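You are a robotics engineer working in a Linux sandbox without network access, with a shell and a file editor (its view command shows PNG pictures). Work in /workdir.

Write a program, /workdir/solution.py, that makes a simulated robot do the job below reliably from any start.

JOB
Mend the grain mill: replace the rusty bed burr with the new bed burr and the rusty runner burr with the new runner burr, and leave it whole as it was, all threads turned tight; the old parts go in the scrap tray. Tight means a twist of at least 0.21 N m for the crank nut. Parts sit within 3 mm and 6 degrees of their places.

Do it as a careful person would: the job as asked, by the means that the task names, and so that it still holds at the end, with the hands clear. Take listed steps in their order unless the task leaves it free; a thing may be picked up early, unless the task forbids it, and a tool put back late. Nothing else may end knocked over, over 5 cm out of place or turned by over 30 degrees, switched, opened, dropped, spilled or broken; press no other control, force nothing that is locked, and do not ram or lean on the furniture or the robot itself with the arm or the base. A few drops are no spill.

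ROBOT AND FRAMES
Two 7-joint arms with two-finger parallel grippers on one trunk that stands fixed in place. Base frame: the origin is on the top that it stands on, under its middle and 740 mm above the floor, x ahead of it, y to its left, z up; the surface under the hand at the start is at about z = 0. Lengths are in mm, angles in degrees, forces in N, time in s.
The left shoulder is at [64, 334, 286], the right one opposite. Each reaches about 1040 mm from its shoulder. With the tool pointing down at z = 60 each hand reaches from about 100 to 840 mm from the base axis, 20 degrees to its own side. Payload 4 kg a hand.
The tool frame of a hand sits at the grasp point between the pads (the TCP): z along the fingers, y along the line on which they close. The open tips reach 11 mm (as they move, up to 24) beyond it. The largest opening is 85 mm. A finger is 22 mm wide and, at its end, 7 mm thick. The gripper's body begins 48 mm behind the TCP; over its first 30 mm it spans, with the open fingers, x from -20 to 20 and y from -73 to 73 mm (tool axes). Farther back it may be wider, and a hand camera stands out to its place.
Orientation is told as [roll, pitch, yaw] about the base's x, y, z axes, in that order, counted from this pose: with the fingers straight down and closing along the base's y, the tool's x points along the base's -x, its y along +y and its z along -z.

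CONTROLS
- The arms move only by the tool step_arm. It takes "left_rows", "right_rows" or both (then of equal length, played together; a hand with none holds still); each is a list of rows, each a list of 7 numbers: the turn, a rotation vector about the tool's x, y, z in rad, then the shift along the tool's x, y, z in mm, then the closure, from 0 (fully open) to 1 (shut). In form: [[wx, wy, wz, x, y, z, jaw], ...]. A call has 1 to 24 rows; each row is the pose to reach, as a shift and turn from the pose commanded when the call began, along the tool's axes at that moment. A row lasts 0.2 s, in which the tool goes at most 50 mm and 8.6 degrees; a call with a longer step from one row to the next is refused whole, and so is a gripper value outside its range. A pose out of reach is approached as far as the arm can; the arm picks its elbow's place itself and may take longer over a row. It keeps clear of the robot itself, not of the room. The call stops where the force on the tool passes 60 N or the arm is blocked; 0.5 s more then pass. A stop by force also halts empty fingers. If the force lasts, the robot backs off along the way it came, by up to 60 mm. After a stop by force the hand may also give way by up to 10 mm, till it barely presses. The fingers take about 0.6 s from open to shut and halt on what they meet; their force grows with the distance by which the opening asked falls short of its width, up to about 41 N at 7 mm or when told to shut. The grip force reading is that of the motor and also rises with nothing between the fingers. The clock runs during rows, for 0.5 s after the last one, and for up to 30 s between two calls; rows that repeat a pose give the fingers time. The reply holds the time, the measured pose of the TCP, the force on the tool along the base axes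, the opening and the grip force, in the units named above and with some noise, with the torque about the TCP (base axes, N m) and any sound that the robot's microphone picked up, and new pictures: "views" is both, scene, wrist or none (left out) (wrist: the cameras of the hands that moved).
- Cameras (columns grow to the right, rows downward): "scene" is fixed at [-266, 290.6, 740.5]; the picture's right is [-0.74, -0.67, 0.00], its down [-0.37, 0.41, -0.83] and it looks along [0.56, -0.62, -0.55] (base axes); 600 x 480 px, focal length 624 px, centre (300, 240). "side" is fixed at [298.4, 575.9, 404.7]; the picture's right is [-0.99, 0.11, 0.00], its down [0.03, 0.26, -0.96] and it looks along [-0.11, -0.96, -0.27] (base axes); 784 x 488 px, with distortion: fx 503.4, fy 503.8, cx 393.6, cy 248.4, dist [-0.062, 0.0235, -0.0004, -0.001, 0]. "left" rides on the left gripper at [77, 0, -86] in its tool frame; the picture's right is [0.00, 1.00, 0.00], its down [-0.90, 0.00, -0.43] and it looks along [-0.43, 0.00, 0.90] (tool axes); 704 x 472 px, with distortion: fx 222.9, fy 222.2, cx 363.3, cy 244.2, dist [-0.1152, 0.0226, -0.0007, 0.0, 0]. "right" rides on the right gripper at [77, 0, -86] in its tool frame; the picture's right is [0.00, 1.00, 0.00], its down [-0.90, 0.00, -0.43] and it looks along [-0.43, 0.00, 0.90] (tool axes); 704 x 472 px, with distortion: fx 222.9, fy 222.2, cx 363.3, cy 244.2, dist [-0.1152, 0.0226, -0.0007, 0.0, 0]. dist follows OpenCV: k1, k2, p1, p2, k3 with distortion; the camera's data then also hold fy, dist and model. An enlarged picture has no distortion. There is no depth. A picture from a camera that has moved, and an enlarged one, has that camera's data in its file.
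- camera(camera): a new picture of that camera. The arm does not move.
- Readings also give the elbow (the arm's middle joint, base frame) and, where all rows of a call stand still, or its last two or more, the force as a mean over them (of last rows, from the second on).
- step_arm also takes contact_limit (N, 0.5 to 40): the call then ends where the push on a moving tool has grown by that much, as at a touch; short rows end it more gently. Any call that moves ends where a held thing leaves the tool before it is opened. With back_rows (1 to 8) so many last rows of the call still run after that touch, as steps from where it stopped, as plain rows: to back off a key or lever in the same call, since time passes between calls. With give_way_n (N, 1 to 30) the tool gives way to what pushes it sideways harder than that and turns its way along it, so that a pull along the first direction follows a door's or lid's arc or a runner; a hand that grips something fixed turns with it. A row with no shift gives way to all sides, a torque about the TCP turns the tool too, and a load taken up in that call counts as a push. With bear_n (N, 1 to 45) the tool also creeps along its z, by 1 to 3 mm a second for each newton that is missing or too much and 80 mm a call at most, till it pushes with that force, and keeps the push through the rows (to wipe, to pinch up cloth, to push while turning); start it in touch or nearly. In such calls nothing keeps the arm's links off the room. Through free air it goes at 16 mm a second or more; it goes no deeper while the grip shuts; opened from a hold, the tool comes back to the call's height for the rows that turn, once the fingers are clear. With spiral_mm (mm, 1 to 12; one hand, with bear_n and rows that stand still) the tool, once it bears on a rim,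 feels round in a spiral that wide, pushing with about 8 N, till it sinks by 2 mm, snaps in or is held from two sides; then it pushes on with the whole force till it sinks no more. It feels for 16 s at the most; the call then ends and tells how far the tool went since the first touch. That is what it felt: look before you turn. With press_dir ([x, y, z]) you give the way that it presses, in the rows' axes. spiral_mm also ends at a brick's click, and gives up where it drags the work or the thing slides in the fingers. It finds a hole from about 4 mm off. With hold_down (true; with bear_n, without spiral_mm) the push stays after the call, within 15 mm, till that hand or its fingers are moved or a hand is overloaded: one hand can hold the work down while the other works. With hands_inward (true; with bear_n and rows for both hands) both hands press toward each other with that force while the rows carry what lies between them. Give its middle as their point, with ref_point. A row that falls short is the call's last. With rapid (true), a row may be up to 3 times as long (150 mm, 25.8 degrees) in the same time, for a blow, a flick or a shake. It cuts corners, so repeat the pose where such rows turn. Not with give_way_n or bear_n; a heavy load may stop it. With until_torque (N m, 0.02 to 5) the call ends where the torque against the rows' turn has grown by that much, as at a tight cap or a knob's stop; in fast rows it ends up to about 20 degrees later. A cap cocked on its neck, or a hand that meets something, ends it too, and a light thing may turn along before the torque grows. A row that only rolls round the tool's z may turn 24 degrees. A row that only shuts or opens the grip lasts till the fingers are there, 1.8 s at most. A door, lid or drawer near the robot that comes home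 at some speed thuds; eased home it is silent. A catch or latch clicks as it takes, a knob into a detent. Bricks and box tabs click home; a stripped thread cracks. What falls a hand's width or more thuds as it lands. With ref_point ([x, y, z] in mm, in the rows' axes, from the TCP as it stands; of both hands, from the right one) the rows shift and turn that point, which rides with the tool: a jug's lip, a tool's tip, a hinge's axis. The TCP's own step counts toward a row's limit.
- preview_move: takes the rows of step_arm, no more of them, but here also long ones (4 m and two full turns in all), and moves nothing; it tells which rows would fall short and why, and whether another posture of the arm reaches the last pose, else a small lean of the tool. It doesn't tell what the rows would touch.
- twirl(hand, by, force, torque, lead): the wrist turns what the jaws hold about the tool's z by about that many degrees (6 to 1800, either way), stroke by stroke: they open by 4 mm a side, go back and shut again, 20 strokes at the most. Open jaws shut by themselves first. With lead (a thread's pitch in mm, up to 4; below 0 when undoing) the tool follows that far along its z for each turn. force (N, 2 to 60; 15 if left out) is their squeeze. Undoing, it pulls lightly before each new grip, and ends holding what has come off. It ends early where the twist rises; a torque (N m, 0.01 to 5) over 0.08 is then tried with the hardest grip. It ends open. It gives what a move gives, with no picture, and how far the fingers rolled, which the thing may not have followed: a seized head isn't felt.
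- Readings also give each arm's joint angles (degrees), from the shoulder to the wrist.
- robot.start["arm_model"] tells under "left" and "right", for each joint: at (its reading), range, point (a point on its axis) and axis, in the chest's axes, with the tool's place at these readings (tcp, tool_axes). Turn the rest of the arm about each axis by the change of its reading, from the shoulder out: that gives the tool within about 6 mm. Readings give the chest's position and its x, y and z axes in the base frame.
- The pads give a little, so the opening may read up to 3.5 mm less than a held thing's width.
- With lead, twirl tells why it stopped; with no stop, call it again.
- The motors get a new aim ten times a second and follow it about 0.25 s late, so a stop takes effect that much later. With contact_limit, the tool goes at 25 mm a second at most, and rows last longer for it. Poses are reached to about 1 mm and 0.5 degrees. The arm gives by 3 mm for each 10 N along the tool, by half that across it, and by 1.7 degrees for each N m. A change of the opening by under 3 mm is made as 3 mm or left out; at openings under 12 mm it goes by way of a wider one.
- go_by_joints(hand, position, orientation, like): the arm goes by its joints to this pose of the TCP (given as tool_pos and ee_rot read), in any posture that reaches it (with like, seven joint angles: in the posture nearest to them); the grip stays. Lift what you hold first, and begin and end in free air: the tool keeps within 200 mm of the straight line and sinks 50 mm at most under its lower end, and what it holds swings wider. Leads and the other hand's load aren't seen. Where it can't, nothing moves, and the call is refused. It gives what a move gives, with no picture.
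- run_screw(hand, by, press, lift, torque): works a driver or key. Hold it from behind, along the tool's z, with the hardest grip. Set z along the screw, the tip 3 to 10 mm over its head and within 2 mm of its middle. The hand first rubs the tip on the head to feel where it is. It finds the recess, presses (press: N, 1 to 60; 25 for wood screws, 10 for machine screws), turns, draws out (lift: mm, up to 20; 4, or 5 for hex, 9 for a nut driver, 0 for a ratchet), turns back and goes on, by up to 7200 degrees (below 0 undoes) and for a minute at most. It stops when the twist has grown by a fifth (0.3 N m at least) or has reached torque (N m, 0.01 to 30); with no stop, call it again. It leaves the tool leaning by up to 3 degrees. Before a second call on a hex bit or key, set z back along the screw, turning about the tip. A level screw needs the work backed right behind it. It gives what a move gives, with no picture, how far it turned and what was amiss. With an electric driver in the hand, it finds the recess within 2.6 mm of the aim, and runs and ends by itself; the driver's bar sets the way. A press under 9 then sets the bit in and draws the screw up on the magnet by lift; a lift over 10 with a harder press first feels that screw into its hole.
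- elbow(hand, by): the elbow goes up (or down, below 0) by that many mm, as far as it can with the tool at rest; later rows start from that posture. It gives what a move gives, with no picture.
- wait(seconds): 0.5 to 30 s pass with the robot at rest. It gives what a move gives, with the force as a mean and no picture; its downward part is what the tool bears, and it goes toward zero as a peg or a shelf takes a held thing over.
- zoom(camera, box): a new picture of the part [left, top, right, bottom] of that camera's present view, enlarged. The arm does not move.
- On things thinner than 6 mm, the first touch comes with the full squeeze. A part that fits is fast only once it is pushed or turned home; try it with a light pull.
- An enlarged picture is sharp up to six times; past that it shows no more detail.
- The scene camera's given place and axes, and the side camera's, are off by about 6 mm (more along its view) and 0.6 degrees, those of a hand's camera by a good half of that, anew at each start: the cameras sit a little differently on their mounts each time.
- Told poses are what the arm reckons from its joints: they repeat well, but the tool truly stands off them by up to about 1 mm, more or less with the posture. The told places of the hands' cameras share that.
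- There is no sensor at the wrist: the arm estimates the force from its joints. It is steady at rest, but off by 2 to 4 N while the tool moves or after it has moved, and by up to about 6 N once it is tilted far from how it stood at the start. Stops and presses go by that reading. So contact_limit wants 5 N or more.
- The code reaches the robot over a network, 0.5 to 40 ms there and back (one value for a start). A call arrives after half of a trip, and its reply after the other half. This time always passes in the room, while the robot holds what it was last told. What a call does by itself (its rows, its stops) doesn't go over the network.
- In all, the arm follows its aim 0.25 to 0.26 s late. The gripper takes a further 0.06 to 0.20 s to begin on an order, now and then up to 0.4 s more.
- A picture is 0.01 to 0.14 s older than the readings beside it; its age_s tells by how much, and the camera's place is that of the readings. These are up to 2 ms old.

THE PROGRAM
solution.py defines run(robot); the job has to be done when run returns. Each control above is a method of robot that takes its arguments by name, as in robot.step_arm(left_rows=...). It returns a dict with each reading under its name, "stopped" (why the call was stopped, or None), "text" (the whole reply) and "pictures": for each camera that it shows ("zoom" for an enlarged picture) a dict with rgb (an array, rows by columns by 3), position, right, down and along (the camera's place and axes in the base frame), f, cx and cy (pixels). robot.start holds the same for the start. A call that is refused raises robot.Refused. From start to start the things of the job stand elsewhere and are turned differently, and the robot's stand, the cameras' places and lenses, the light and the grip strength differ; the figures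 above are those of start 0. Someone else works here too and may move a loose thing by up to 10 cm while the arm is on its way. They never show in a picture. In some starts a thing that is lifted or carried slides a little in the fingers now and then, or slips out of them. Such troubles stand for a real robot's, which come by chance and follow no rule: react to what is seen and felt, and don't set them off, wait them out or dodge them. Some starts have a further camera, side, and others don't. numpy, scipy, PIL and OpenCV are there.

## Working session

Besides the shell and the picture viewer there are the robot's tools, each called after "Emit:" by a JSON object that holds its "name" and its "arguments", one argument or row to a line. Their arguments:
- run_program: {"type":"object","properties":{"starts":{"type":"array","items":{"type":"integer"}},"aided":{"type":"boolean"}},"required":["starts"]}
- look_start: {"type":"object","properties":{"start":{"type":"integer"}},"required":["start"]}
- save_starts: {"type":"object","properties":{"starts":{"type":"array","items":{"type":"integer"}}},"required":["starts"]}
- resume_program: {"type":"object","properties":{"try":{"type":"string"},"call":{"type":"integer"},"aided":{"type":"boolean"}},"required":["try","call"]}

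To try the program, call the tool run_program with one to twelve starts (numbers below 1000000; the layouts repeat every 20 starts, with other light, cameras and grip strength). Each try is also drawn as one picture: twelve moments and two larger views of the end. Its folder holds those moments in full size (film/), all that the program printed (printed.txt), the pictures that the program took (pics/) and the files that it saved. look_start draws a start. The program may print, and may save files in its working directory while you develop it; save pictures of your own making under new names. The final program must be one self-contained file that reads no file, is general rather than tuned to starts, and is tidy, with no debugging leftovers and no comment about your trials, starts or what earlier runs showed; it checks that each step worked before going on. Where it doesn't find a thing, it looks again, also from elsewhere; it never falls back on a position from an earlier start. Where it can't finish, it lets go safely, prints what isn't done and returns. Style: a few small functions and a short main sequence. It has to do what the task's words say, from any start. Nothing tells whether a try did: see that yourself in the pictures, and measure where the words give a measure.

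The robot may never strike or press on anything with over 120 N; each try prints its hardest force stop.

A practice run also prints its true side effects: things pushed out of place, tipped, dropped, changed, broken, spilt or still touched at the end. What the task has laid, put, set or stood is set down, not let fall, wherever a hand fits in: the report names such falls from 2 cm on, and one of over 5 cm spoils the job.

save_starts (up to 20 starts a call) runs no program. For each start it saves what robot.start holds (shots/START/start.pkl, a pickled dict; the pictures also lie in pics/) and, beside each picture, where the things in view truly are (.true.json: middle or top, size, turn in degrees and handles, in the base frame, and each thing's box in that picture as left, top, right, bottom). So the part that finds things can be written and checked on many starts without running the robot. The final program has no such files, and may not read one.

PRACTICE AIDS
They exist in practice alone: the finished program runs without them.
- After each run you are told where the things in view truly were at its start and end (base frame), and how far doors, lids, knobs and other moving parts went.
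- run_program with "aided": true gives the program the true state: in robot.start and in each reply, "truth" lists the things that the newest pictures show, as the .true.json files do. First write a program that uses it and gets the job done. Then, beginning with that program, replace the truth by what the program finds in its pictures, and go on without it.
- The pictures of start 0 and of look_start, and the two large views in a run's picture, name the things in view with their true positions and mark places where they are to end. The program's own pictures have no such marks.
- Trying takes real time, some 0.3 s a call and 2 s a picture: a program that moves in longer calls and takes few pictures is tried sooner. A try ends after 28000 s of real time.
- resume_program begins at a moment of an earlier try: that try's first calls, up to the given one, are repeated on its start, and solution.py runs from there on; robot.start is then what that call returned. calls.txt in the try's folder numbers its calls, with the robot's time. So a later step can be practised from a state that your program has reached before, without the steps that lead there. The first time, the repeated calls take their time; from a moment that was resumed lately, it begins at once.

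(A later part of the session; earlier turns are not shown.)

```bash
cd /workdir; cat src/c_fit.py src/d_parts.py
```

```text
# ---------------------------------------------------------------- fitting outlines
# An outline has a row for each point on an edge: the point, the edge's direction and the normals
# of the two faces that meet there. The point shows if one of those is turned to the camera.

def circle(radius, z, face=1, side=0, count=40):
    out = np.array([unit(a) for a in np.arange(count) * 360 / count])
    return np.hstack([out * radius + z * UP, np.cross(UP, out), np.tile(face * UP, (count, 1)), side * out])


def line(start, end, face=1, side=(0, 0, 0), count=10):
    way = np.subtract(end, start)
    return np.array([[*(start + way * k), *(way / np.linalg.norm(way)), *(face * UP), *side]
                     for k in np.linspace(0.08, 0.92, count)])


def box(length, width, z, face=1, count=10):
    corners = np.array([[1, 1, 1], [-1, 1, 1], [-1, -1, 1], [1, -1, 1]]) * [length / 2, width / 2, z]
    return np.vstack([line(corners[i - 1], corners[i], face, count=count) for i in range(4)])


def carried(poses, points):
    """The points as each of the poses places them."""
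    return points @ poses[:, :3, :3].transpose(0, 2, 1) + poses[:, None, :3, 3]


def in_batches(function, poses):
    return np.hstack([function(some) for some in np.array_split(poses, len(poses) // 400 + 1)])


def edge_meter(view, near, blur):
    """A function that tells how well points with directions lie on the picture's edges, for many poses."""
    sigma = max(blur * view.scale(near), 0.8)
    image = cv2.GaussianBlur(np.log(view.rgb + 25), (0, 0), sigma)
    gx, gy = (cv2.Sobel(image, -1, *d, scale=sigma / 8) for d in ((1, 0), (0, 1)))
    tensor = np.dstack([(gx * gx).sum(2), (gx * gy).sum(2), (gy * gy).sum(2)])

    def meter(poses, points, ways):
        pixels, ahead = (view.project(carried(poses, some)).astype(np.float32) for some in (points, points + ways))
        tx, ty = (ahead - pixels).transpose(2, 0, 1)
        xx, xy, yy = view.sample(tensor, pixels).transpose(2, 0, 1) / (tx * tx + ty * ty + 1e-9)
        across = np.sqrt(np.maximum(ty * ty * xx - 2 * tx * ty * xy + tx * tx * yy, 0))
        along = np.sqrt(np.maximum(tx * tx * xx + 2 * tx * ty * xy + ty * ty * yy, 0))
        return np.maximum(across - along, 0) / (across + 0.08)
    return meter


def eyes_of(view, poses):
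    """The camera's place in the frame of each pose."""
    return np.einsum("kij,ki->kj", poses[:, :3, :3], view.position - poses[:, :3, 3])


def showing(outline, eyes):
    points, _, *normals = np.split(outline, 4, axis=1)
    return np.any([eyes @ normal.T > (points * normal).sum(1) for normal in normals], 0)


def on_edges(view, outline, poses, blur):
    """How well an outline lies on the picture's edges at each pose, from 0 to 1."""
    meter = edge_meter(view, poses[0, :3, 3], blur)

    def mean(some):
        shown = showing(outline, eyes_of(view, some))
        return (meter(some, outline[:, :3], outline[:, 3:6]) * shown).sum(1) / np.maximum(shown.sum(1), 1)
    return in_batches(mean, poses)


def varied(poses, changes, pivot=np.zeros(3)):
    """Poses shifted (first three columns) and turned (last three) about a point of their own frame."""
    changes = np.array(changes, float)
    result = np.broadcast_to(poses, (len(changes), 4, 4)).copy()
    middles = carried(result, pivot[None])[:, 0] + changes[:, :3]
    result[:, :3, :3] = Rotation.from_rotvec(np.radians(changes[:, 3:])).as_matrix() @ result[:, :3, :3]
    result[:, :3, 3] = middles - result[:, :3, :3] @ pivot
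    return result


def fit(view, outline, guess, span=10.0, turn=0.0):
    """Slide an outline over the picture, within span and turn of the guess: its score and pose."""
    rough = max(span / 12, 0.3)
    for blur, reach, swing in ((rough, span, turn), (0.4, 1.5 * rough, turn), (0.18, 0.5, min(turn, 3)),
                               (0.18, 0.12, min(turn, 0.6))):
        steps = np.linspace(-reach, reach, 25 if reach == span else 9)
        yaws = np.linspace(-swing, swing, 31 if swing > 3 else 9 if swing else 1)
        poses = varied(guess, [[x, y, 0, 0, 0, yaw] for x in steps for y in steps for yaw in yaws])
        scores = on_edges(view, outline, poses, blur)
        guess = poses[scores.argmax()]
    return float(scores.max()), guess


# ---------------------------------------------------------------- fitting a part in any attitude

def all_edges(part, eyes):
    """A part's outline and the contours of its round walls, for many eyes: points, directions and which show."""
    x, radius, z = np.array([(x, radius * side, z) for x, radius, low, high in part.walls
                             for z in np.arange(low + 1.5, high, 4) for side in (-1, 1)]).T
    axis, outline = np.c_[x, 0 * x, z], part.outline[::2]
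    out = np.cross(UP, eyes[:, None] - axis)
    contours = axis + out * (radius / np.linalg.norm(out, axis=2))[..., None]
    points = np.hstack([np.broadcast_to(outline[:, :3], (len(eyes), len(outline), 3)), contours])
    _, widest, low, high = part.walls[0]
    share = ((low + high) / 2 - points[..., 2:]) / (eyes[:, None, 2:] - points[..., 2:])
    hidden = (share[..., 0] > 0) & (np.linalg.norm((points + share * (eyes[:, None] - points))[..., :2], axis=2) < widest - 1)
    shown = np.hstack([showing(outline, eyes), np.ones(contours.shape[:2], bool)]) & ~hidden
    return points, np.vstack([outline[:, 3:6], np.tile(UP, (len(axis), 1))]), shown


def stands_out(view, part, poses, step):
    """How much more of the part's colour lies just inside its silhouette than just outside it."""
    ray = poses[:, :3, 3].mean(0) - view.position
    ways = np.cross(ray, unit(np.arange(0, 360, 22.5)).T @ view.axes.T)
    ways /= np.linalg.norm(ways, axis=1, keepdims=True)
    points = carried(poses, part.shell[::2])
    rim = np.take_along_axis(points, (points @ ways.T).argmax(1)[..., None], 1)
    return (view.shows(part.colour, rim - step * ways) - view.shows(part.colour, rim + step * ways)).mean(1)


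def weigh(views, part, poses, blur):
    """For each pose, how well its edges and colour match the pictures, and the share of its edges that shows."""
    def evidence(view, meter, some):
        points, ways, shown = all_edges(part, eyes_of(view, some))
        edges = (meter(some, points, ways) * shown).sum(1) / shown.sum(1)
        score = edges * (1 + view.shows(part.colour, carried(some, part.core)).mean(1)) / 2
        if part.colour != "steel":      # steel mirrors the colour of the table
            score += (stands_out(view, part, some, 1.5 + blur) - 0.3) / 5
        return score, shown.mean(1)
    near = poses[:, :3, 3].mean(0)
    return np.mean([in_batches(partial(evidence, view, edge_meter(view, near, blur)), poses) for view in views], 0)


def evolve(views, part, poses, freedom, random):
    """Keep the best poses and vary them ever less, till one is left."""
    for blur, keep, brood in ((3, 200, 1), (2.5, 100, 20), (1.8, 40, 30), (1.2, 16, 60), (0.8, 8, 100), (0.5, 4, 150),
                              (0.4, 1, 200)):
        changes = random.normal(size=(len(poses), brood, 6)) * blur * np.array(freedom)
        changes *= random.uniform(size=(1, brood, 1)) * (np.arange(brood) > 0)[:, None]
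        poses = varied(np.repeat(poses, brood, 0), changes.reshape(-1, 6), part.middle)
        scores, shown = weigh(views, part, poses, blur)
        sunk = np.maximum(-carried(poses, part.shell[::3])[..., 2].min(1) - 2 * blur, 0)
        worth = ((scores - 0.08 - sunk / 50) * np.sqrt(shown)).reshape(-1, brood)
        best = np.argsort(-worth.max(1))[:keep]
        poses = poses[best * brood + worth[best].argmax(1)]
    return poses[0]


def verdict(views, part, where):
    """How well all pictures agree with a pose if each may be a little off: its worth, its score and the pose."""
    steps = np.linspace(-2.5, 2.5, 11)
    poses = varied(where, [[x, y, 0, 0, 0, 0] for x in steps for y in steps])
    scores, shown = np.array([weigh([view], part, poses, 0.35).max(1) for view in views]).T
    score = float(np.exp(np.log(np.maximum(scores, 0.02)).mean()))
    return (score - 0.08) * np.sqrt(shown.mean()), score, where


def resting_poses(part, point, floor, random, count=9000):
    """Random poses near a point, in which a part rests on a floor with a face of its hull."""
    hull = ConvexHull(part.shell)
    corners = hull.points[hull.simplices]
    areas = np.linalg.norm(np.cross(corners[:, 1] - corners[:, 0], corners[:, 2] - corners[:, 0]), axis=1)
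    faces = hull.equations[random.choice(len(areas), count, p=areas / areas.sum())]
    faces[::4] = [0, 0, -1, 0]
    poses = np.tile(np.eye(4), (count, 1, 1))
    angles = [-bearing(faces.T), 180 - np.degrees(np.arccos(np.clip(faces[:, 2], -1, 1))), random.uniform(0, 360, count)]
    poses[:, :3, :3] = Rotation.from_euler("zyz", np.transpose(angles), degrees=True).as_matrix()
    poses[:, :3, 3] = point + random.normal(size=(count, 3)) * 11 - poses[:, :3, :3] @ part.middle
    poses[:, 2, 3] = floor - faces[:, 3]
    return poses


def fit_freely(views, part, point, floor):
    """Fit a part near a point to several pictures, resting either way round or else leaning: its score and pose."""
    random, sliding, tipping = np.random.default_rng(0), (1.5, 1.5, 0, 0, 0, 5), (1.2, 1.2, 1.2, 3, 3, 3)
    poses = resting_poses(part, point, floor, random)
    first = evolve(views, part, poses, sliding, random)
    second = evolve(views, part, poses[poses[:, :3, 2] @ first[:3, 2] < 0.5], sliding, random)
    resting = max((verdict(views, part, where) for where in (first, second)), key=lambda found: found[0])
    poses[::6] = resting[2]
    poses = varied(poses, random.normal(size=(len(poses), 6)) * [4, 4, 7, 20, 20, 10] + [0, 0, 5, 0, 0, 0], part.middle)
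    leaning = verdict(views, part, evolve(views, part, poses, tipping, random))
    _FREE[:] = [verdict(views, part, first), verdict(views, part, second), leaning]  # DEV
    LOG("free fits", *["%.3f %.2f %s" % (*f[:2], P(f[2])) for f in _FREE])  # DEV
    return (leaning if leaning[0] > 1.15 * resting[0] else resting)[1:]
# ---------------------------------------------------------------- the things

@dataclass(eq=False)
class Handle:
    """A cylinder of a part that the fingers can take."""
    width: float
    tip_z: float        # height of the fingertips over its foot
    foot: np.ndarray = field(default_factory=lambda: np.eye(4))
    headings: tuple = tuple(range(0, 360, 10))
    tilts: tuple = tuple(range(-117, 118, 9))

    def grips(self, **choice):
        """Tool poses on it, in the part's frame, for all or the chosen headings and tilts."""
        found, tip = [], finger_reach(self.width)
        for tilt in choice.get("tilts", self.tilts):
            tool = tool_pose([0, 0, 0], 0, tilt)
            on_axis = apply(tool, np.array([-np.clip(tilt / 9, -7, 7), 0, tip - max(abs(tilt) - 27, 0) / 9]))
            lowest = apply(tool, np.array([[-11, 0, tip], [11, 0, tip]]))[:, 2].min()
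            found.append(shifted(tool, [-on_axis[0], -on_axis[1], self.tip_z - lowest]))
        turns = np.array([self.foot @ pose([0, 0, 0], heading) for heading in choice.get("headings", self.headings)])
        return (turns[:, None] @ found).reshape(-1, 4, 4)


@dataclass(eq=False)
class Part:
    name: str
    colour: str
    seat_z: float       # height of its underside in the mill
    handles: list       # the first is the one to mount it by
    tilts: tuple        # of the hand that mounts it; a tilt lets the spindle pass the palm
    period: float       # the turn after which it looks the same, 0 if it is round
    solids: list        # upright prisms round it: x, half length, radius, height
    walls: list         # its round walls, the widest first: x, radius, bottom, top
    outline: np.ndarray
    pose: np.ndarray = None
    missing: bool = False   # then pose is only where it was last believed to be
    yaw: float = 0.0        # of its seat

    @property
    def height(self):
        return max(solid[3] for solid in self.solids)

    @property
    def radius(self):
        return self.solids[0][2]

    @property
    def middle(self):
        return self.solids[0][3] / 2 * UP

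    @cached_property
    def core(self):
        """Points inside it."""
        return np.array([[x + a * np.cos(k), 0, height * (k % 3 + 1) / 4] + 0.7 * radius * unit(15 * k)
                         for x, a, radius, height in self.solids[:2] for k in range(24)])

    @cached_property
    def shell(self):
        """Its outermost points."""
        rims = [circle(radius, z, count=24)[:, :3] + [x, 0, 0] for x, radius, *ends in self.walls for z in ends]
        points = np.vstack([self.outline[:, :3], *rims])
        return points[ConvexHull(points).vertices]

    def hull(self, where):
        return apply(where, self.shell)

    def underside(self, where):
        return self.hull(where)[:, 2].min()

    def lose(self, where, how):
        self.pose, self.missing = where, True
        raise Failed(f"the {self.name} {how}")


def both_ways(width, tip_z, height):
    return [Handle(width, tip_z), Handle(width, tip_z, pose(height * UP, pitch=180))]


def bed_burr(name, colour):
    outline = np.vstack([circle(28.8, 12, 1, 1), circle(29, 0, -1, 1), box(18.5, 18.5, 12), box(18.5, 18.5, 0, -1)])
    return Part(name, colour, 92, both_ways(58, 1.2, 12), (27,), 90, [(0, 0, 29, 12)], [(0, 29, 0, 12)], outline)


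def runner_burr(name, colour):
    outline = np.vstack([circle(28.6, 12, 1, 1), circle(29, 0, -1, 1, 20), circle(10, 58, 1, 1, 20), box(14, 14, 68),
                         circle(4.4, 68, count=20), circle(4.4, 0, -1, count=10)])
    return Part(name, colour, 104, [Handle(20, 31), Handle(58, -2)], (38, 20, 0), 90, [(0, 0, 29, 12), (0, 0, 10, 68)],
                [(0, 29, 0, 12), (0, 10, 14, 58)], outline)


def mill_hopper():
    outline = np.vstack([circle(28.5, 77.7, 1, 1), circle(25.7, 77.7), circle(39, 0, -1, 1)])
    walls = [(0, 36, 4, 40), (0, 26.5, 49, 73)]
    return Part("hopper", "green", PLATE_Z, [Handle(57, 58)], (0,), 0, [(0, 0, 39, 77)], walls, outline)


def mill_crank():
    faces = [[circle(15, z, face, face < 0), box(14.5, 14.5, z, face)] for z, face in ((12, 1), (0, -1))]
    bar = [line([18, 8 * side, z], [x, 6.3 * side, z], face, (0, side * (face < 0), 0))
           for side in (-1, 1) for x, z, face in ((72, 7.5, 1), (92, 3.5, -1))]
    handles = [Handle(30, 2, headings=(-10, 0, 10), tilts=(0, 14, 28)),
               Handle(30, 2, headings=(165, 180, 195), tilts=(0, -14, -28)), Handle(22, 17, pose([85, 0, 0])),
               Handle(22, 8, pose([85, 0, 40], pitch=180), (-10, 0, 10, 170, 180, 190), range(-36, 37, 9)),
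               Handle(22, 6, pose([85, 0, 40], pitch=180), (80, 90, 100, 260, 270, 280), (-63, -54, 54, 63))]
    solids = [(0, 0, 15, 12), (45, 33, 8, 8), (85, 0, 11, 40)]
    return Part("crank", "black", 162, handles, (0,), 360, solids, [(0, 15, 0, 12), (85, 11, 18, 38)],
                np.vstack([*faces[0], *faces[1], *bar]))


def crank_nut():
    outline = np.vstack([circle(4.3, 15), circle(14.3, 15), circle(14.3, 4, -1), circle(10, 0, -1), circle(4.3, 0, -1)])
    return Part("crank nut", "brass", 174, both_ways(29, 3.5, 15), (0,), 0, [(0, 0, 14.5, 15)],
                [(0, 14.7, 4, 15), (0, 10, 0, 4)], outline)


def frame(length, width, band):
    return lambda x, y: strip(-length - band, length + band, 0, width + band)(x, y) & ~strip(-length, length, 0, width)(x, y)


TIP = np.vstack([circle(3, 0), circle(4, -1, count=20)])
TRAY_RIM = box(199, 119, 22, count=20)
DISC_MARKS = [("steel", 12, ring(15, 27), 1), ("steel", 4, ring(34, 44), -1)]
MILL_MARKS = [("green", PLATE_Z, strip(-58, 58, 0, 58), 0.7), ("green", PLATE_Z, frame(68, 68, 20), -0.4),
              ("brass", TIP_Z, ring(5, 12), 0.3)]
TRAY_MARKS = [("steel", 10, strip(-88, 88, 0, 48), 0.7), ("steel", 15, frame(106, 66, 16), -0.7),
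              ("wood", 10, strip(-88, 88, 0, 48), -0.3), ("wood", 15, frame(106, 66, 16), 0.3)]
LEAFLET_MARKS = [("paper", 8, strip(4, 16, 0, 205), 0.5), ("paper", 45, strip(30, 36, 0, 205), 0.2),
                 ("wood", 0, strip(-22, -6, 0, 205), 0.3), ("paper", 0, strip(-22, -6, 0, 205), -0.3),
                 ("paper", 8, strip(4, 16, 220, 250), -0.3), ("paper", 45, strip(30, 36, 220, 250), -0.2)]

# Obstacles are upright prisms with rounded corners: x, y, half length, half width, radius, height.
MILL_SOLIDS = [(0, 0, 80, 80, 0, 18), (0, 0, 64, 64, 0, PLATE_Z), (0, 0, 0, 0, 33, 92), (0, 0, 0, 0, 13, 104),
               (0, 0, 0, 0, 4, TIP_Z)]
TRAY_SOLIDS = [(0, 59, 100, 0, 2, 22), (0, -59, 100, 0, 2, 22), (99, 0, 0, 60, 2, 22), (-99, 0, 0, 60, 2, 22)]
LEAFLET_SOLIDS = [(100 + 9 * k, 0, 100 - 9 * k, 212, 0, 25 * k + 18) for k in range(11)]
TRUNK_SOLIDS = [(60, 330, 0, 0, 50, 999), (60, -330, 0, 0, 50, 999), (0, 0, 0, 0, 48, 110), (-20, 0, 90, 35, 0, 130),
                (-60, 0, 65, 0, 22, 200), (-80, 0, 65, 0, 22, 300), (-100, 0, 65, 0, 22, 999)]


def placed(where, solids):
    """Solids in the base frame: x, y, half length, half width, radius, top, yaw."""
    return [(*apply(where, np.array([x, y, 0.0]))[:2], a, b, radius, where[2, 3] + height, yaw_of(where))
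            for x, y, a, b, radius, height in solids]


def bounds(part):
    """A part as obstacles."""
    if lean_of(part.pose) < 10:
        return placed(part.pose, [(x, 0, a, 0, radius, height) for x, a, radius, height in part.solids])
    points = part.hull(part.pose)
    middle, radius = cv2.minEnclosingCircle(points[:, :2].astype(np.float32))
    return [(*middle, 0, 0, radius, points[:, 2].max(), 0)]


def beside(points, obstacles):
    """Level distance from each point to each obstacle."""
    x, y, a, b, radius, _, yaw = np.array(obstacles, np.float32).T
    dx, dy = points[..., :1] - x, points[..., 1:2] - y
    c, s = np.cos(np.radians(yaw)), np.sin(np.radians(yaw))
    return np.hypot(np.maximum(abs(c * dx + s * dy) - a, 0), np.maximum(abs(c * dy - s * dx) - b, 0)) - radius


def clearance(tools, balls, obstacles):
    """Least room between the obstacles and balls (x, y, z, radius, half height) that ride with each tool pose."""
    points = carried(tools, balls[:, :3]).astype(np.float32)
    over = points[..., 2:] - balls[:, 4:] - np.array(obstacles)[:, 5]
    return np.maximum(beside(points, obstacles) - balls[:, 3:4], over).min((1, 2))


def finger_reach(width):
    return np.interp(width, [17, 29, 42, 59, 72, 85], [24.7, 24, 22.6, 19.6, 16, 11])


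def hand_balls(width):
    """The hand and wrist as balls in the tool frame; the first is the camera."""
    tip, half = finger_reach(width), width / 2
    balls = [(77, 0, -100, 28), (0, 0, -62, 20), (0, 0, -100, 42), (0, 0, -135, 42)]
    balls += [(0, 0, z, 48) for z in range(-170, -330, -38)]
    for side in (-1, 1):
        balls += [(x, side * (half + 4), tip - back, 4) for x in (-7, 7) for back in (4, 15, 27)]
        balls += [(0, side * (half + 12), tip - 42, 13), (0, side * (half / 2 + 32), -62, 20), (45, side * 20, -160, 32)]
    return np.array([(*ball, ball[3]) for ball in balls], float)
```

```bash
cd /workdir; cat src/e_arm.py src/f_bench.py
```

```text
# ---------------------------------------------------------------- an arm

TIME_LIMIT = 1800.0
UPPER_ARM, FOREARM, HAND = 420.8, 314.3, 309.5


class Arm:
    def __init__(self, robot, side):
        self.robot, self.side, self.reading = robot, side, robot.start
        self.sign = 1 if side == "left" else -1
        self.shoulder = np.array([*robot.start["arm_model"][side]["point"][0][:2], 0]) + robot.start["chest position"]
        self.mount = np.zeros(6)
        self.opening = 85.0
        self.part, self.hold = None, None   # what it holds, and its pose in the tool frame
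        self.width = 0.0                    # of that part between the fingers
        self.parked = self.slipped = False
        self.refused = []                   # tool poses that it could not get to
        self.start_tool, self.lens = self.tool, robot.start["pictures"][side]
        self.tint = tint_of(self.lens)

    def read(self, name):
        return np.array(self.reading[f"{self.side}_{name}"], float)

    @property
    def tool(self):
        roll, tilt, yaw = self.read("ee_rot")
        return tool_pose(self.read("tool_pos"), yaw + 180, tilt, roll)

    def call(self, control, **arguments):
        """Run a control that moves the arm; tells whether it was stopped early."""
        try:
            self.reading = getattr(self.robot, control)(**arguments)
        except self.robot.Refused as refusal:
            raise Failed(f"the {self.side} arm refused a move: {refusal}") from refusal
        LOGCALL(self, control, arguments)  # DEV
        if self.part and not self.feels(self.width):
            part, self.part, self.slipped = self.part, None, True
            part.lose(self.tool @ self.hold, "slipped in the fingers")
        return bool(self.reading["stopped"])

    def feels(self, width):
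        return abs(self.read("grip_width") - width + 1) < 3.5 and self.read("finger_force") > 10

    def rows(self, tools):
        steps = np.linalg.inv(self.tool) @ np.array(tools)
        turns = Rotation.from_matrix(steps[:, :3, :3]).as_rotvec()
        return [[*map(float, turn), *map(float, step[:3, 3]), 1 - self.opening / 85] for turn, step in zip(turns, steps)]

    def step(self, rows, **options):
        return self.call("step_arm", **{f"{self.side}_rows": rows}, **options)

    def polar(self, tool):
        heading, tilt, roll = tool_angles(tool)
        offset = tool[:3, 3] - self.shoulder
        return np.array([bearing(offset), np.hypot(*offset[:2]), tool[2, 3], wrap(heading - bearing(offset)), tilt, roll])

    def from_polar(self, azimuth, radius, z, turn=0.0, tilt=0.0, roll=0.0):
        return tool_pose(self.shoulder * [1, 1, 0] + radius * unit(azimuth) + z * UP, azimuth + turn, tilt, roll)

    def path(self, corners, stride, swing=7.6):
        """Poses through the corners, on arcs round the shoulder and never twisting the wrist past its back."""
        poses = []
        for start, end in zip(corners, corners[1:]):
            a, b = self.polar(start), self.polar(end)
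            d = b - a
            length = np.linalg.norm([np.radians(d[0]) * max(a[1], b[1]), d[1], d[2]])
            count = int(max(length / stride, np.hypot(abs(d[0] + d[3]) + abs(d[5]), d[4]) / swing)) + 1
            poses += [self.from_polar(*(a + d * k / count)) for k in range(1, count + 1)]
        return poses

    def move(self, *corners, stride=40.0, **options):
        """Go through the corners; tells whether the hand was stopped or fell short."""
        poses = self.path([self.tool, *[corner for corner in corners for _ in range(2)][:-1]], stride)
        for first in range(0, len(poses), 22):
            some = poses[first:first + 22]
            if self.step(self.rows(some), **options) or np.linalg.norm((self.tool - some[-1])[:3, 3]) > 8:
                return True
        return False

    def settle(self, tool):
        """Take out what is left of the way to a pose."""
        if np.linalg.norm(self.tool[:3, 3] - tool[:3, 3]) > 1.3:
            self.move(tool, stride=10)

    def rise(self, by, stride=20.0):
        return self.move(shifted(self.tool, by * UP), stride=stride)

    def grip(self, opening):
        self.opening = float(np.clip(opening, 0, 85))
        self.step([[0, 0, 0, 0, 0, 0, 1 - self.opening / 85]] * 2)

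    def reach(self, tools):
        """Margin of each tool pose to the ends of the arm's reach, to its easy turns and to the mast."""
        wrists = tools[:, :3, 3] - HAND * tools[:, :3, 2] - self.shoulder
        distance, azimuth = np.linalg.norm(wrists, axis=1), bearing(wrists.T)
        sag = np.arccos(np.clip((distance ** 2 + FOREARM ** 2 - UPPER_ARM ** 2) / (2 * distance * FOREARM), -1, 1))
        slope = np.arcsin(wrists[:, 2] / distance) - sag
        forearms = np.cos(slope) * unit(azimuth) + np.outer(UP, np.sin(slope))
        forearms = np.einsum("ik,kij->jk", forearms, tools[:, :3, :3])
        bend, twist = np.degrees(np.arccos(np.clip(forearms[2], -1, 1))), bearing(forearms)
        turn = wrap(bearing(tools[:, :3, 0].T) - azimuth)
        past_mast = np.where(-self.sign * wrists[:, 1] > 300, 45 + wrists[:, 0] * 330 / (abs(wrists[:, 1]) + 1), 99)
        level = np.minimum(400 * (0.42 - abs(tools[:, 2, 1])), 600 * (-0.12 - tools[:, 2, 2]))
        return np.min([distance - 258, 716 - distance, 125 - abs(turn), 150 - abs(twist), 4 * (bend - 8), 3 * (118 - bend),
                       past_mast, level], 0) / 2

    def trust(self, tools):
        """Near 0 for tool poses like one that it could not get to, else 1."""
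        return np.prod([np.ones(tools.shape[:-2]), *(1 - likeness(tools, tool) for tool in self.refused)], 0)

    def can_follow(self, *corners):
        paths = (self.path([self.tool, *corners], stride, stride / 4) for stride in (120, 180, 270, 400, 999))
        rows = self.rows(next(path for path in paths if len(path) <= 24))
        try:
            answer = self.robot.preview_move(**{f"{self.side}_rows": rows})["text"]
        except self.robot.Refused as refusal:
            answer = str(refusal)
        LOGPIC(self, {}), LOG("preview", len(rows), answer[:300])  # DEV
        return "every row is in reach" in answer

    def unfold(self, azimuth, radius, z):
        """Go high over the table, with the elbow up and the wrist untwisted."""
        self.refused.clear()
        self.call("go_by_joints", hand=self.side, position=self.from_polar(azimuth, radius, z)[:3, 3].tolist(),
                  orientation=[0, 0, float(wrap(azimuth + 180))], like=[-self.sign * azimuth, 0, 0, 90, 0, 90, 0])

    def straighten(self):
        """Rise from where it is stuck and unfold there."""
        azimuth, radius, z = self.polar(self.tool)[:3]
        self.rise(max(330 - z, 1))
        self.unfold(np.clip(azimuth, -75, 75), np.clip(radius, 300, 420), 400)

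    def view(self, picture):
        return View({**picture, "rgb": (picture["rgb"] / self.tint).astype(np.float32)}, self.mount)

    def look(self):
        reply = self.robot.camera(camera=self.side)
        LOGPIC(self, reply)  # DEV
        return self.view(reply["pictures"][self.side])

    def zoom(self, points, margin):
        """An enlarged picture of these points, or None if they are out of view."""
        moved, lens = self.tool @ np.linalg.inv(self.start_tool), self.lens
        axes = {key: moved[:3, :3] @ lens[key] for key in ("right", "down", "along")}
        view = View({**lens, **axes, "position": apply(moved, np.array(lens["position"]))}, self.mount)
        pixels, pad = view.project(points), margin * view.scale(points.mean(0))
        low = np.maximum(pixels.min(0) - pad, 0)
        high = np.minimum(pixels.max(0) + pad, np.array(view.rgb.shape[1::-1]) - 1)
        if pad < 0 or (high - low).min() < 8:
            return None
        reply = self.robot.zoom(camera=self.side, box=[int(v) for v in (*low, *high)])
        LOGPIC(self, reply)  # DEV
        return self.view(reply["pictures"]["zoom"])
# ---------------------------------------------------------------- the bench

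@dataclass
class Bench:
    """What is known of the table and the things on it."""
    left: Arm
    right: Arm
    nut: Part = field(default_factory=crank_nut)
    crank: Part = field(default_factory=mill_crank)
    hopper: Part = field(default_factory=mill_hopper)
    old_runner: Part = field(default_factory=lambda: runner_burr("rusty runner burr", "rust"))
    old_bed: Part = field(default_factory=lambda: bed_burr("rusty bed burr", "rust"))
    new_runner: Part = field(default_factory=lambda: runner_burr("new runner burr", "steel"))
    new_bed: Part = field(default_factory=lambda: bed_burr("new bed burr", "steel"))
    mill: np.ndarray = None
    tray: np.ndarray = None
    bare: np.ndarray = None                         # map of where the table is known to be free
    others: list = field(default_factory=list)      # obstacles that the job has no use for

    @property
    def parts(self):
        return [self.nut, self.crank, self.hopper, self.old_runner, self.old_bed, self.new_runner, self.new_bed]

    def seat(self, part):
        return pose(self.mill[:3, 3] + part.seat_z * UP, part.yaw)

    def on_spindle(self, where):
        return gap(where, self.mill) < 6 and lean_of(where) < 7

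    def fixtures(self):
        return placed(np.eye(4), TRUNK_SOLIDS) + self.others

    def obstacles(self, but=None):
        found = self.fixtures() + placed(self.mill, MILL_SOLIDS)
        found += placed(self.tray, TRAY_SOLIDS) if self.tray is not None else []
        known = [part for part in self.parts if part.pose is not None and not part.missing and part is not but]
        return found + [solid for part in known for solid in bounds(part)]

    def comfort(self, arm, part, width, tools, floor=0.0):
        """How well each tool pose suits taking or leaving a part that rests at this height; 0 if it does not."""
        balls, result = hand_balls(width + 16), np.zeros(len(tools))
        lowest = (tools[:, 2, :3] @ balls[:, :3].T + tools[:, 2, 3:] - balls[:, 3]).min(1) - floor
        fine = np.flatnonzero((lowest > 0.3) & (abs(tools[:, 2, 1]) < 0.42))
        reach = np.minimum(arm.reach(tools[fine]), arm.reach(pose(110 * UP) @ tools[fine]))
        fine, reach = fine[reach > 3], reach[reach > 3]
        solids = [solid for solid in self.obstacles(part) if solid[5] > floor + 1]
        room = in_batches(partial(clearance, balls=balls, obstacles=solids), tools[fine])
        margin = np.min([reach, room, 25 * lowest[fine] - 5], 0)
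        result[fine] = (margin > 3) * (np.minimum(margin, 25) + np.minimum(room, 60) / 20 + reach / 30 - 8 * tools[fine, 2, 2])
        return result


def load_balls(arm, tools):
    """The hand and what it holds as balls, for a way through these tool poses."""
    if not arm.part:
        return hand_balls(arm.opening)
    tipped = max(lean_of(tool @ arm.hold) for tool in tools) > 20
    return np.vstack([hand_balls(arm.width), [(*apply(arm.hold, np.array([x, 0, z])), a + radius, radius * tipped)
                                              for x, a, radius, height in arm.part.solids for z in (0, height)]])


def detours(arm, target):
    """Lists of poses to go by, with their costs: up, across and down, with the hand leaning or set upright."""
    ends = []
    for end in (arm.polar(arm.tool), arm.polar(target)):
        raised = [(lift, end + [0, 0, lift, 0, 0, 0]) for lift in (0, 20, 50, 90, 140, 200, 270)]
        upright = [(lift + 60, [top, top * [1, 1, 1, 1, 0, 0]]) for lift, top in raised[2::2] if np.hypot(*end[4:]) > 5]
        ends.append([(lift, [top]) for lift, top in raised] + upright)
    for (up, first), (down, last) in product(*ends):
        halfway = (first[-1] + last[-1]) / 2
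        for cost, via in ((0, []), (30, [halfway * [1, 0.8, 1, 1, 1, 1]]), (250, [(-55 * arm.sign, 400, 300, halfway[3])])):
            yield up + cost + down, first + via + last[::-1]


def routes(bench, arm, target):
    """Ways to a pose, each with its room and its margin of reach; best first."""
    start, obstacles, found = arm.tool, bench.obstacles(arm.part), []
    if gap(start, target) > 80 or start[:3, 2] @ target[:3, 2] < 0.9:
        obstacles.append((0, 0, 999, 999, 0, 70, 0))    # keep above low things that were not noticed
    for cost, detour in sorted(detours(arm, target), key=lambda way: way[0]):
        corners = [arm.from_polar(*corner) for corner in detour]
        poses = np.array(arm.path([corners[0], *corners], 20.0))
        room = min(clearance(poses, load_balls(arm, corners), obstacles).min(), 20)
        reach = np.clip(arm.reach(poses).min(), -24, 3)
        corners = [corner for corner in corners if min(abs(corner - end).max() for end in (start, target)) > 0.01]
        found.append((room + reach / 2 - cost / 100, corners, room, reach))
        if room == 20 and reach == 3:
            break
    return [route[1:] for route in sorted(found, key=lambda route: -route[0])]


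def travel(bench, arm, target):
    if arm.reading["t"] > TIME_LIMIT:
        raise Hopeless("the time is up")
    ways = routes(bench, arm, target)[:20:4]
    corners = next((corners for corners, room, reach in ways
                    if room > 14 and reach == 3 or room > 0 and arm.can_follow(*corners, target)), ways[0][0])
    LOG("travel room %.0f reach %.0f via" % next(w[1:] for w in ways if w[0] is corners), [round(c[2, 3]) for c in corners])  # DEV
    arm.parked = False
    if arm.move(*corners, target, stride=30.0 if arm.part else 40.0):
        arm.straighten()
        arm.refused.append(target)
        raise Failed(f"the {arm.side} arm was held up on its way")
    if abs(np.sin(np.radians(arm.read("joint angles")[1:3])).prod()) > 0.4:
        arm.call("elbow", hand=arm.side, by=250)


def can_reach(bench, arm, tool):
    """Whether the arm can come down to a tool pose."""
    above = shifted(tool, 90 * UP)
    corners, room, _ = routes(bench, arm, above)[0]
    if room > 0 and arm.can_follow(*corners, above, tool):
        return True
    arm.refused.append(tool)
    return False


def best_in_reach(bench, arm, scores, *tools):
    """Index of the best score whose tool poses the arm can get to, or None."""
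    for _ in range(25):
        worth = scores * np.prod([arm.trust(some) for some in tools], 0)
        at = np.unravel_index(worth.argmax(), worth.shape)
        if worth[at] < 2:
            break
        LOG("try %.1f" % worth[at], *[np.round(arm.polar(some[at])) for some in tools])  # DEV
        if all(can_reach(bench, arm, some[at]) for some in tools):
            return at
    return None


def hover(bench, arm, point, unlike=()):
    """Bring the camera to where it sees a point, from another side than in those views; tells whether it can."""
    ahead, balls, obstacles = bearing(point - arm.shoulder), hand_balls(85), bench.obstacles()
    tools = np.array([pose(point * [1, 1, 0], ahead + turn) @ tool_pose([-back, side, z], 0, tilt)
                      for z in (250, 320, 400) for back, tilt in ((40, 0), (130, 20), (-60, 0), (220, 35))
                      for turn in (0, -45, 45, -85, 85) for side in (0, -140, 140)])
    rays = carried(tools, balls[:1, :3])[:, 0] - point
    rays /= np.linalg.norm(rays, axis=1, keepdims=True)
    lines = point + rays[:, None] * np.arange(50, 200, 15)[:, None]
    hidden = ((beside(lines, obstacles) < 10) & (lines[..., 2:] < np.array(obstacles)[:, 5])).any((1, 2))
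    news = [np.linalg.norm(rays - (view.position - point) / np.linalg.norm(view.position - point), axis=1) for view in unlike]
    room = np.minimum(clearance(tools, balls, obstacles), arm.reach(tools))
    worth = np.minimum(room, 20) + 15 * ~hidden + 20 * np.min([np.full(len(tools), 0.6), *news], 0) - np.arange(len(tools)) / 30
    at = best_in_reach(bench, arm, (room > 8) * worth, tools)
    if at is not None:
        arm.opening = 85.0
        travel(bench, arm, tools[at])
    return at is not None


def park(bench, arm):
    if not arm.parked:
        travel(bench, arm, arm.from_polar(*PARKING[arm.side]))
        arm.unfold(*PARKING[arm.side])
        arm.parked = True


# ---------------------------------------------------------------- the first look round

PARKING = {"left": (45, 300, 450), "right": (-95, 300, 450)}
LOOKOUTS = [(-45, 280, 420), (0, 330, 400), (-70, 480, 400), (-35, 480, 400)]


def find_mill(bench, views):
    for lookout in LOOKOUTS:
        bench.left.unfold(*lookout)
        views.append(bench.left.look())
        score, bench.mill = match(views, MILL_MARKS, range(-45, 45, 9), agree=2)
        LOG("mill %.2f" % score, P(bench.mill))  # DEV
        if score > 0.55:
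            return
    raise Failed("the mill was not found")


def calibrate(bench, views):
    """Look at the spindle's tip from several sides to learn both its place and the camera's error."""
    arm, tip, seen = bench.left, pose(bench.mill[:3, 3] + TIP_Z * UP), []
    outline, ahead = np.vstack([TIP, circle(4.3, 0), circle(14.3, 0)]), bearing(tip[:3, 3] - arm.shoulder)
    for turn, tilt, back, z in ((0, 0, 40, 330), (75, 0, 0, 250), (45, 30, 0, 270), (0, 0, 70, 250), (-75, 0, 0, 250)):
        travel(bench, arm, tool_pose(bench.mill[:3, 3] - back * unit(ahead + turn) + z * UP, ahead + turn, tilt))
        views.append(arm.look())
        view = arm.zoom(tip[None, :3, 3], 32)
        score, found = fit(view, outline, tip, 16)
        if score > 0.25:
            tip = fit(view, TIP, found, 1)[1]
            seen.append((view, view.project(tip[:3, 3])))
        LOG("cal %.2f" % score, P(tip))  # DEV
    if len(seen) < 4:
        raise Failed("the crank nut was not found on the mill")

    def misses(x):
        off = [(View(view.picture, x[:6]).project(x[6:]) - pixel) / view.scale(x[6:]) for view, pixel in seen]
        return np.concatenate([np.ravel(off) / 0.25, x[:3] / 3.5, x[3:6] / 0.35, [(x[8] - TIP_Z) / 0.7]])
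    solved = least_squares(misses, np.r_[np.zeros(6), tip[:3, 3]], loss="soft_l1").x
    LOG("calib", np.round(solved, 2), np.round(misses(solved)[:-7] * .25, 2))  # DEV
    arm.mount, bench.mill[:2, 3] = solved[:6], solved[6:8]


def note_mill(bench, views):
    """Note how the mill and its crank are turned, to put all back that way."""
    yaws = np.arange(-180, 180, 1.0)
    bars = np.array([[bench.mill[:3, 3] + r * unit(yaw) + 169 * UP for r in range(40, 70, 3)] for yaw in yaws])
    dark = sum(view.shows("black", bars).mean(1) for view in views)
    crank_yaw = bearing(sum(unit(yaw) for yaw in yaws[dark > 0.9 * dark.max()]))
    plates = [fit(views[0], box(*size, PLATE_Z, count=20), bench.mill, 2, 12) for size in ((120, 128), (128, 120))]
    bench.mill = pose(bench.mill[:3, 3], yaw_of(max(plates, key=lambda plate: plate[0])[1]))
    LOG("crank yaw %.1f plate %.1f" % (crank_yaw, yaw_of(bench.mill)), [round(p[0], 2) for p in plates])  # DEV
    for part in bench.parts:
        part.yaw = yaw_of(bench.mill) if part in (bench.old_bed, bench.new_bed) else crank_yaw
        if part not in (bench.new_bed, bench.new_runner):
            part.pose = bench.seat(part)


def find_new_burrs(bench, views):
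    """The two steel discs, told apart by a close look at one."""
    first = match(views, DISC_MARKS, agree=3)
    second = match(views, DISC_MARKS, allowed=~around(first[1], 50), agree=3)
    LOG("discs %.2f %.2f" % (first[0], second[0]), P(first[1]), P(second[1]))  # DEV
    burrs = [bench.new_bed, bench.new_runner]
    hover(bench, bench.left, first[1][:3, 3])
    views.append(bench.left.look())
    fits = [sight(bench.left, burr, first[1], 12) for burr in burrs]
    if fits[1][0] > fits[0][0]:
        burrs.reverse(), fits.reverse()
    burrs[0].pose, burrs[0].missing = fits[0][1], fits[0][0] < GOOD_FIT
    burrs[1].pose, burrs[1].missing = second[1], second[0] < 0.6


def note_table(bench, views):
    """Find the tray, the leaflet, the new burrs and whatever else stands on the table."""
    score, tray = match(views, TRAY_MARKS, range(0, 180, 10), agree=2)
    bench.tray = tray if score > 0.75 else None
    LOG("tray %.2f" % score, P(tray))  # DEV
    score, leaflet = match(views, LEAFLET_MARKS, range(-30, 31, 3), agree=2)
    LOG("leaflet %.2f" % score, P(leaflet))  # DEV
    bench.others = placed(leaflet, LEAFLET_SOLIDS) if score > 0.5 else []
    find_new_burrs(bench, views)
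    solid = [np.max([cv2.blur(view.plane("wood", z), (3, 3)) for view in views], 0) < 0.6 for z in (0, 25, 50, 75)]
    cells = np.dstack([GRID_X, GRID_Y])
    unknown = solid[0] & solid[1] & (beside(cells, bench.obstacles()).min(2) > 12)
    count, labels = cv2.connectedComponents(cv2.morphologyEx(unknown.astype(np.uint8), cv2.MORPH_OPEN, np.ones((7, 7))))
    for blob in (labels == k for k in range(1, count)):
        middle, radius = cv2.minEnclosingCircle(cells[blob].astype(np.float32))
        if radius < 90 and solid[0][around(pose([*middle, 0]), radius + 25) & ~blob].mean() < 0.35:
            bench.others.append((*middle, 0, 0, radius, 25 * sum(level[blob].mean() > 0.3 for level in solid) + 10, 0))
            LOG("other", np.round(bench.others[-1]))  # DEV
    own = [around(part.pose, 45) for part in (bench.new_bed, bench.new_runner) if not part.missing]
    bench.bare = np.any([~solid[0], *own], 0)
    SAVE("bare.png", bench.bare)  # DEV


def survey(bench):
    views = [arm.view(arm.lens) for arm in (bench.right, bench.left)]
    bench.right.unfold(*PARKING["right"])
    bench.right.parked = True
    find_mill(bench, views)
    calibrate(bench, views)
    views[1:] = [View(view.picture, bench.left.mount) for view in views[1:]]
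    note_mill(bench, views[-5:])
    note_table(bench, views)
```

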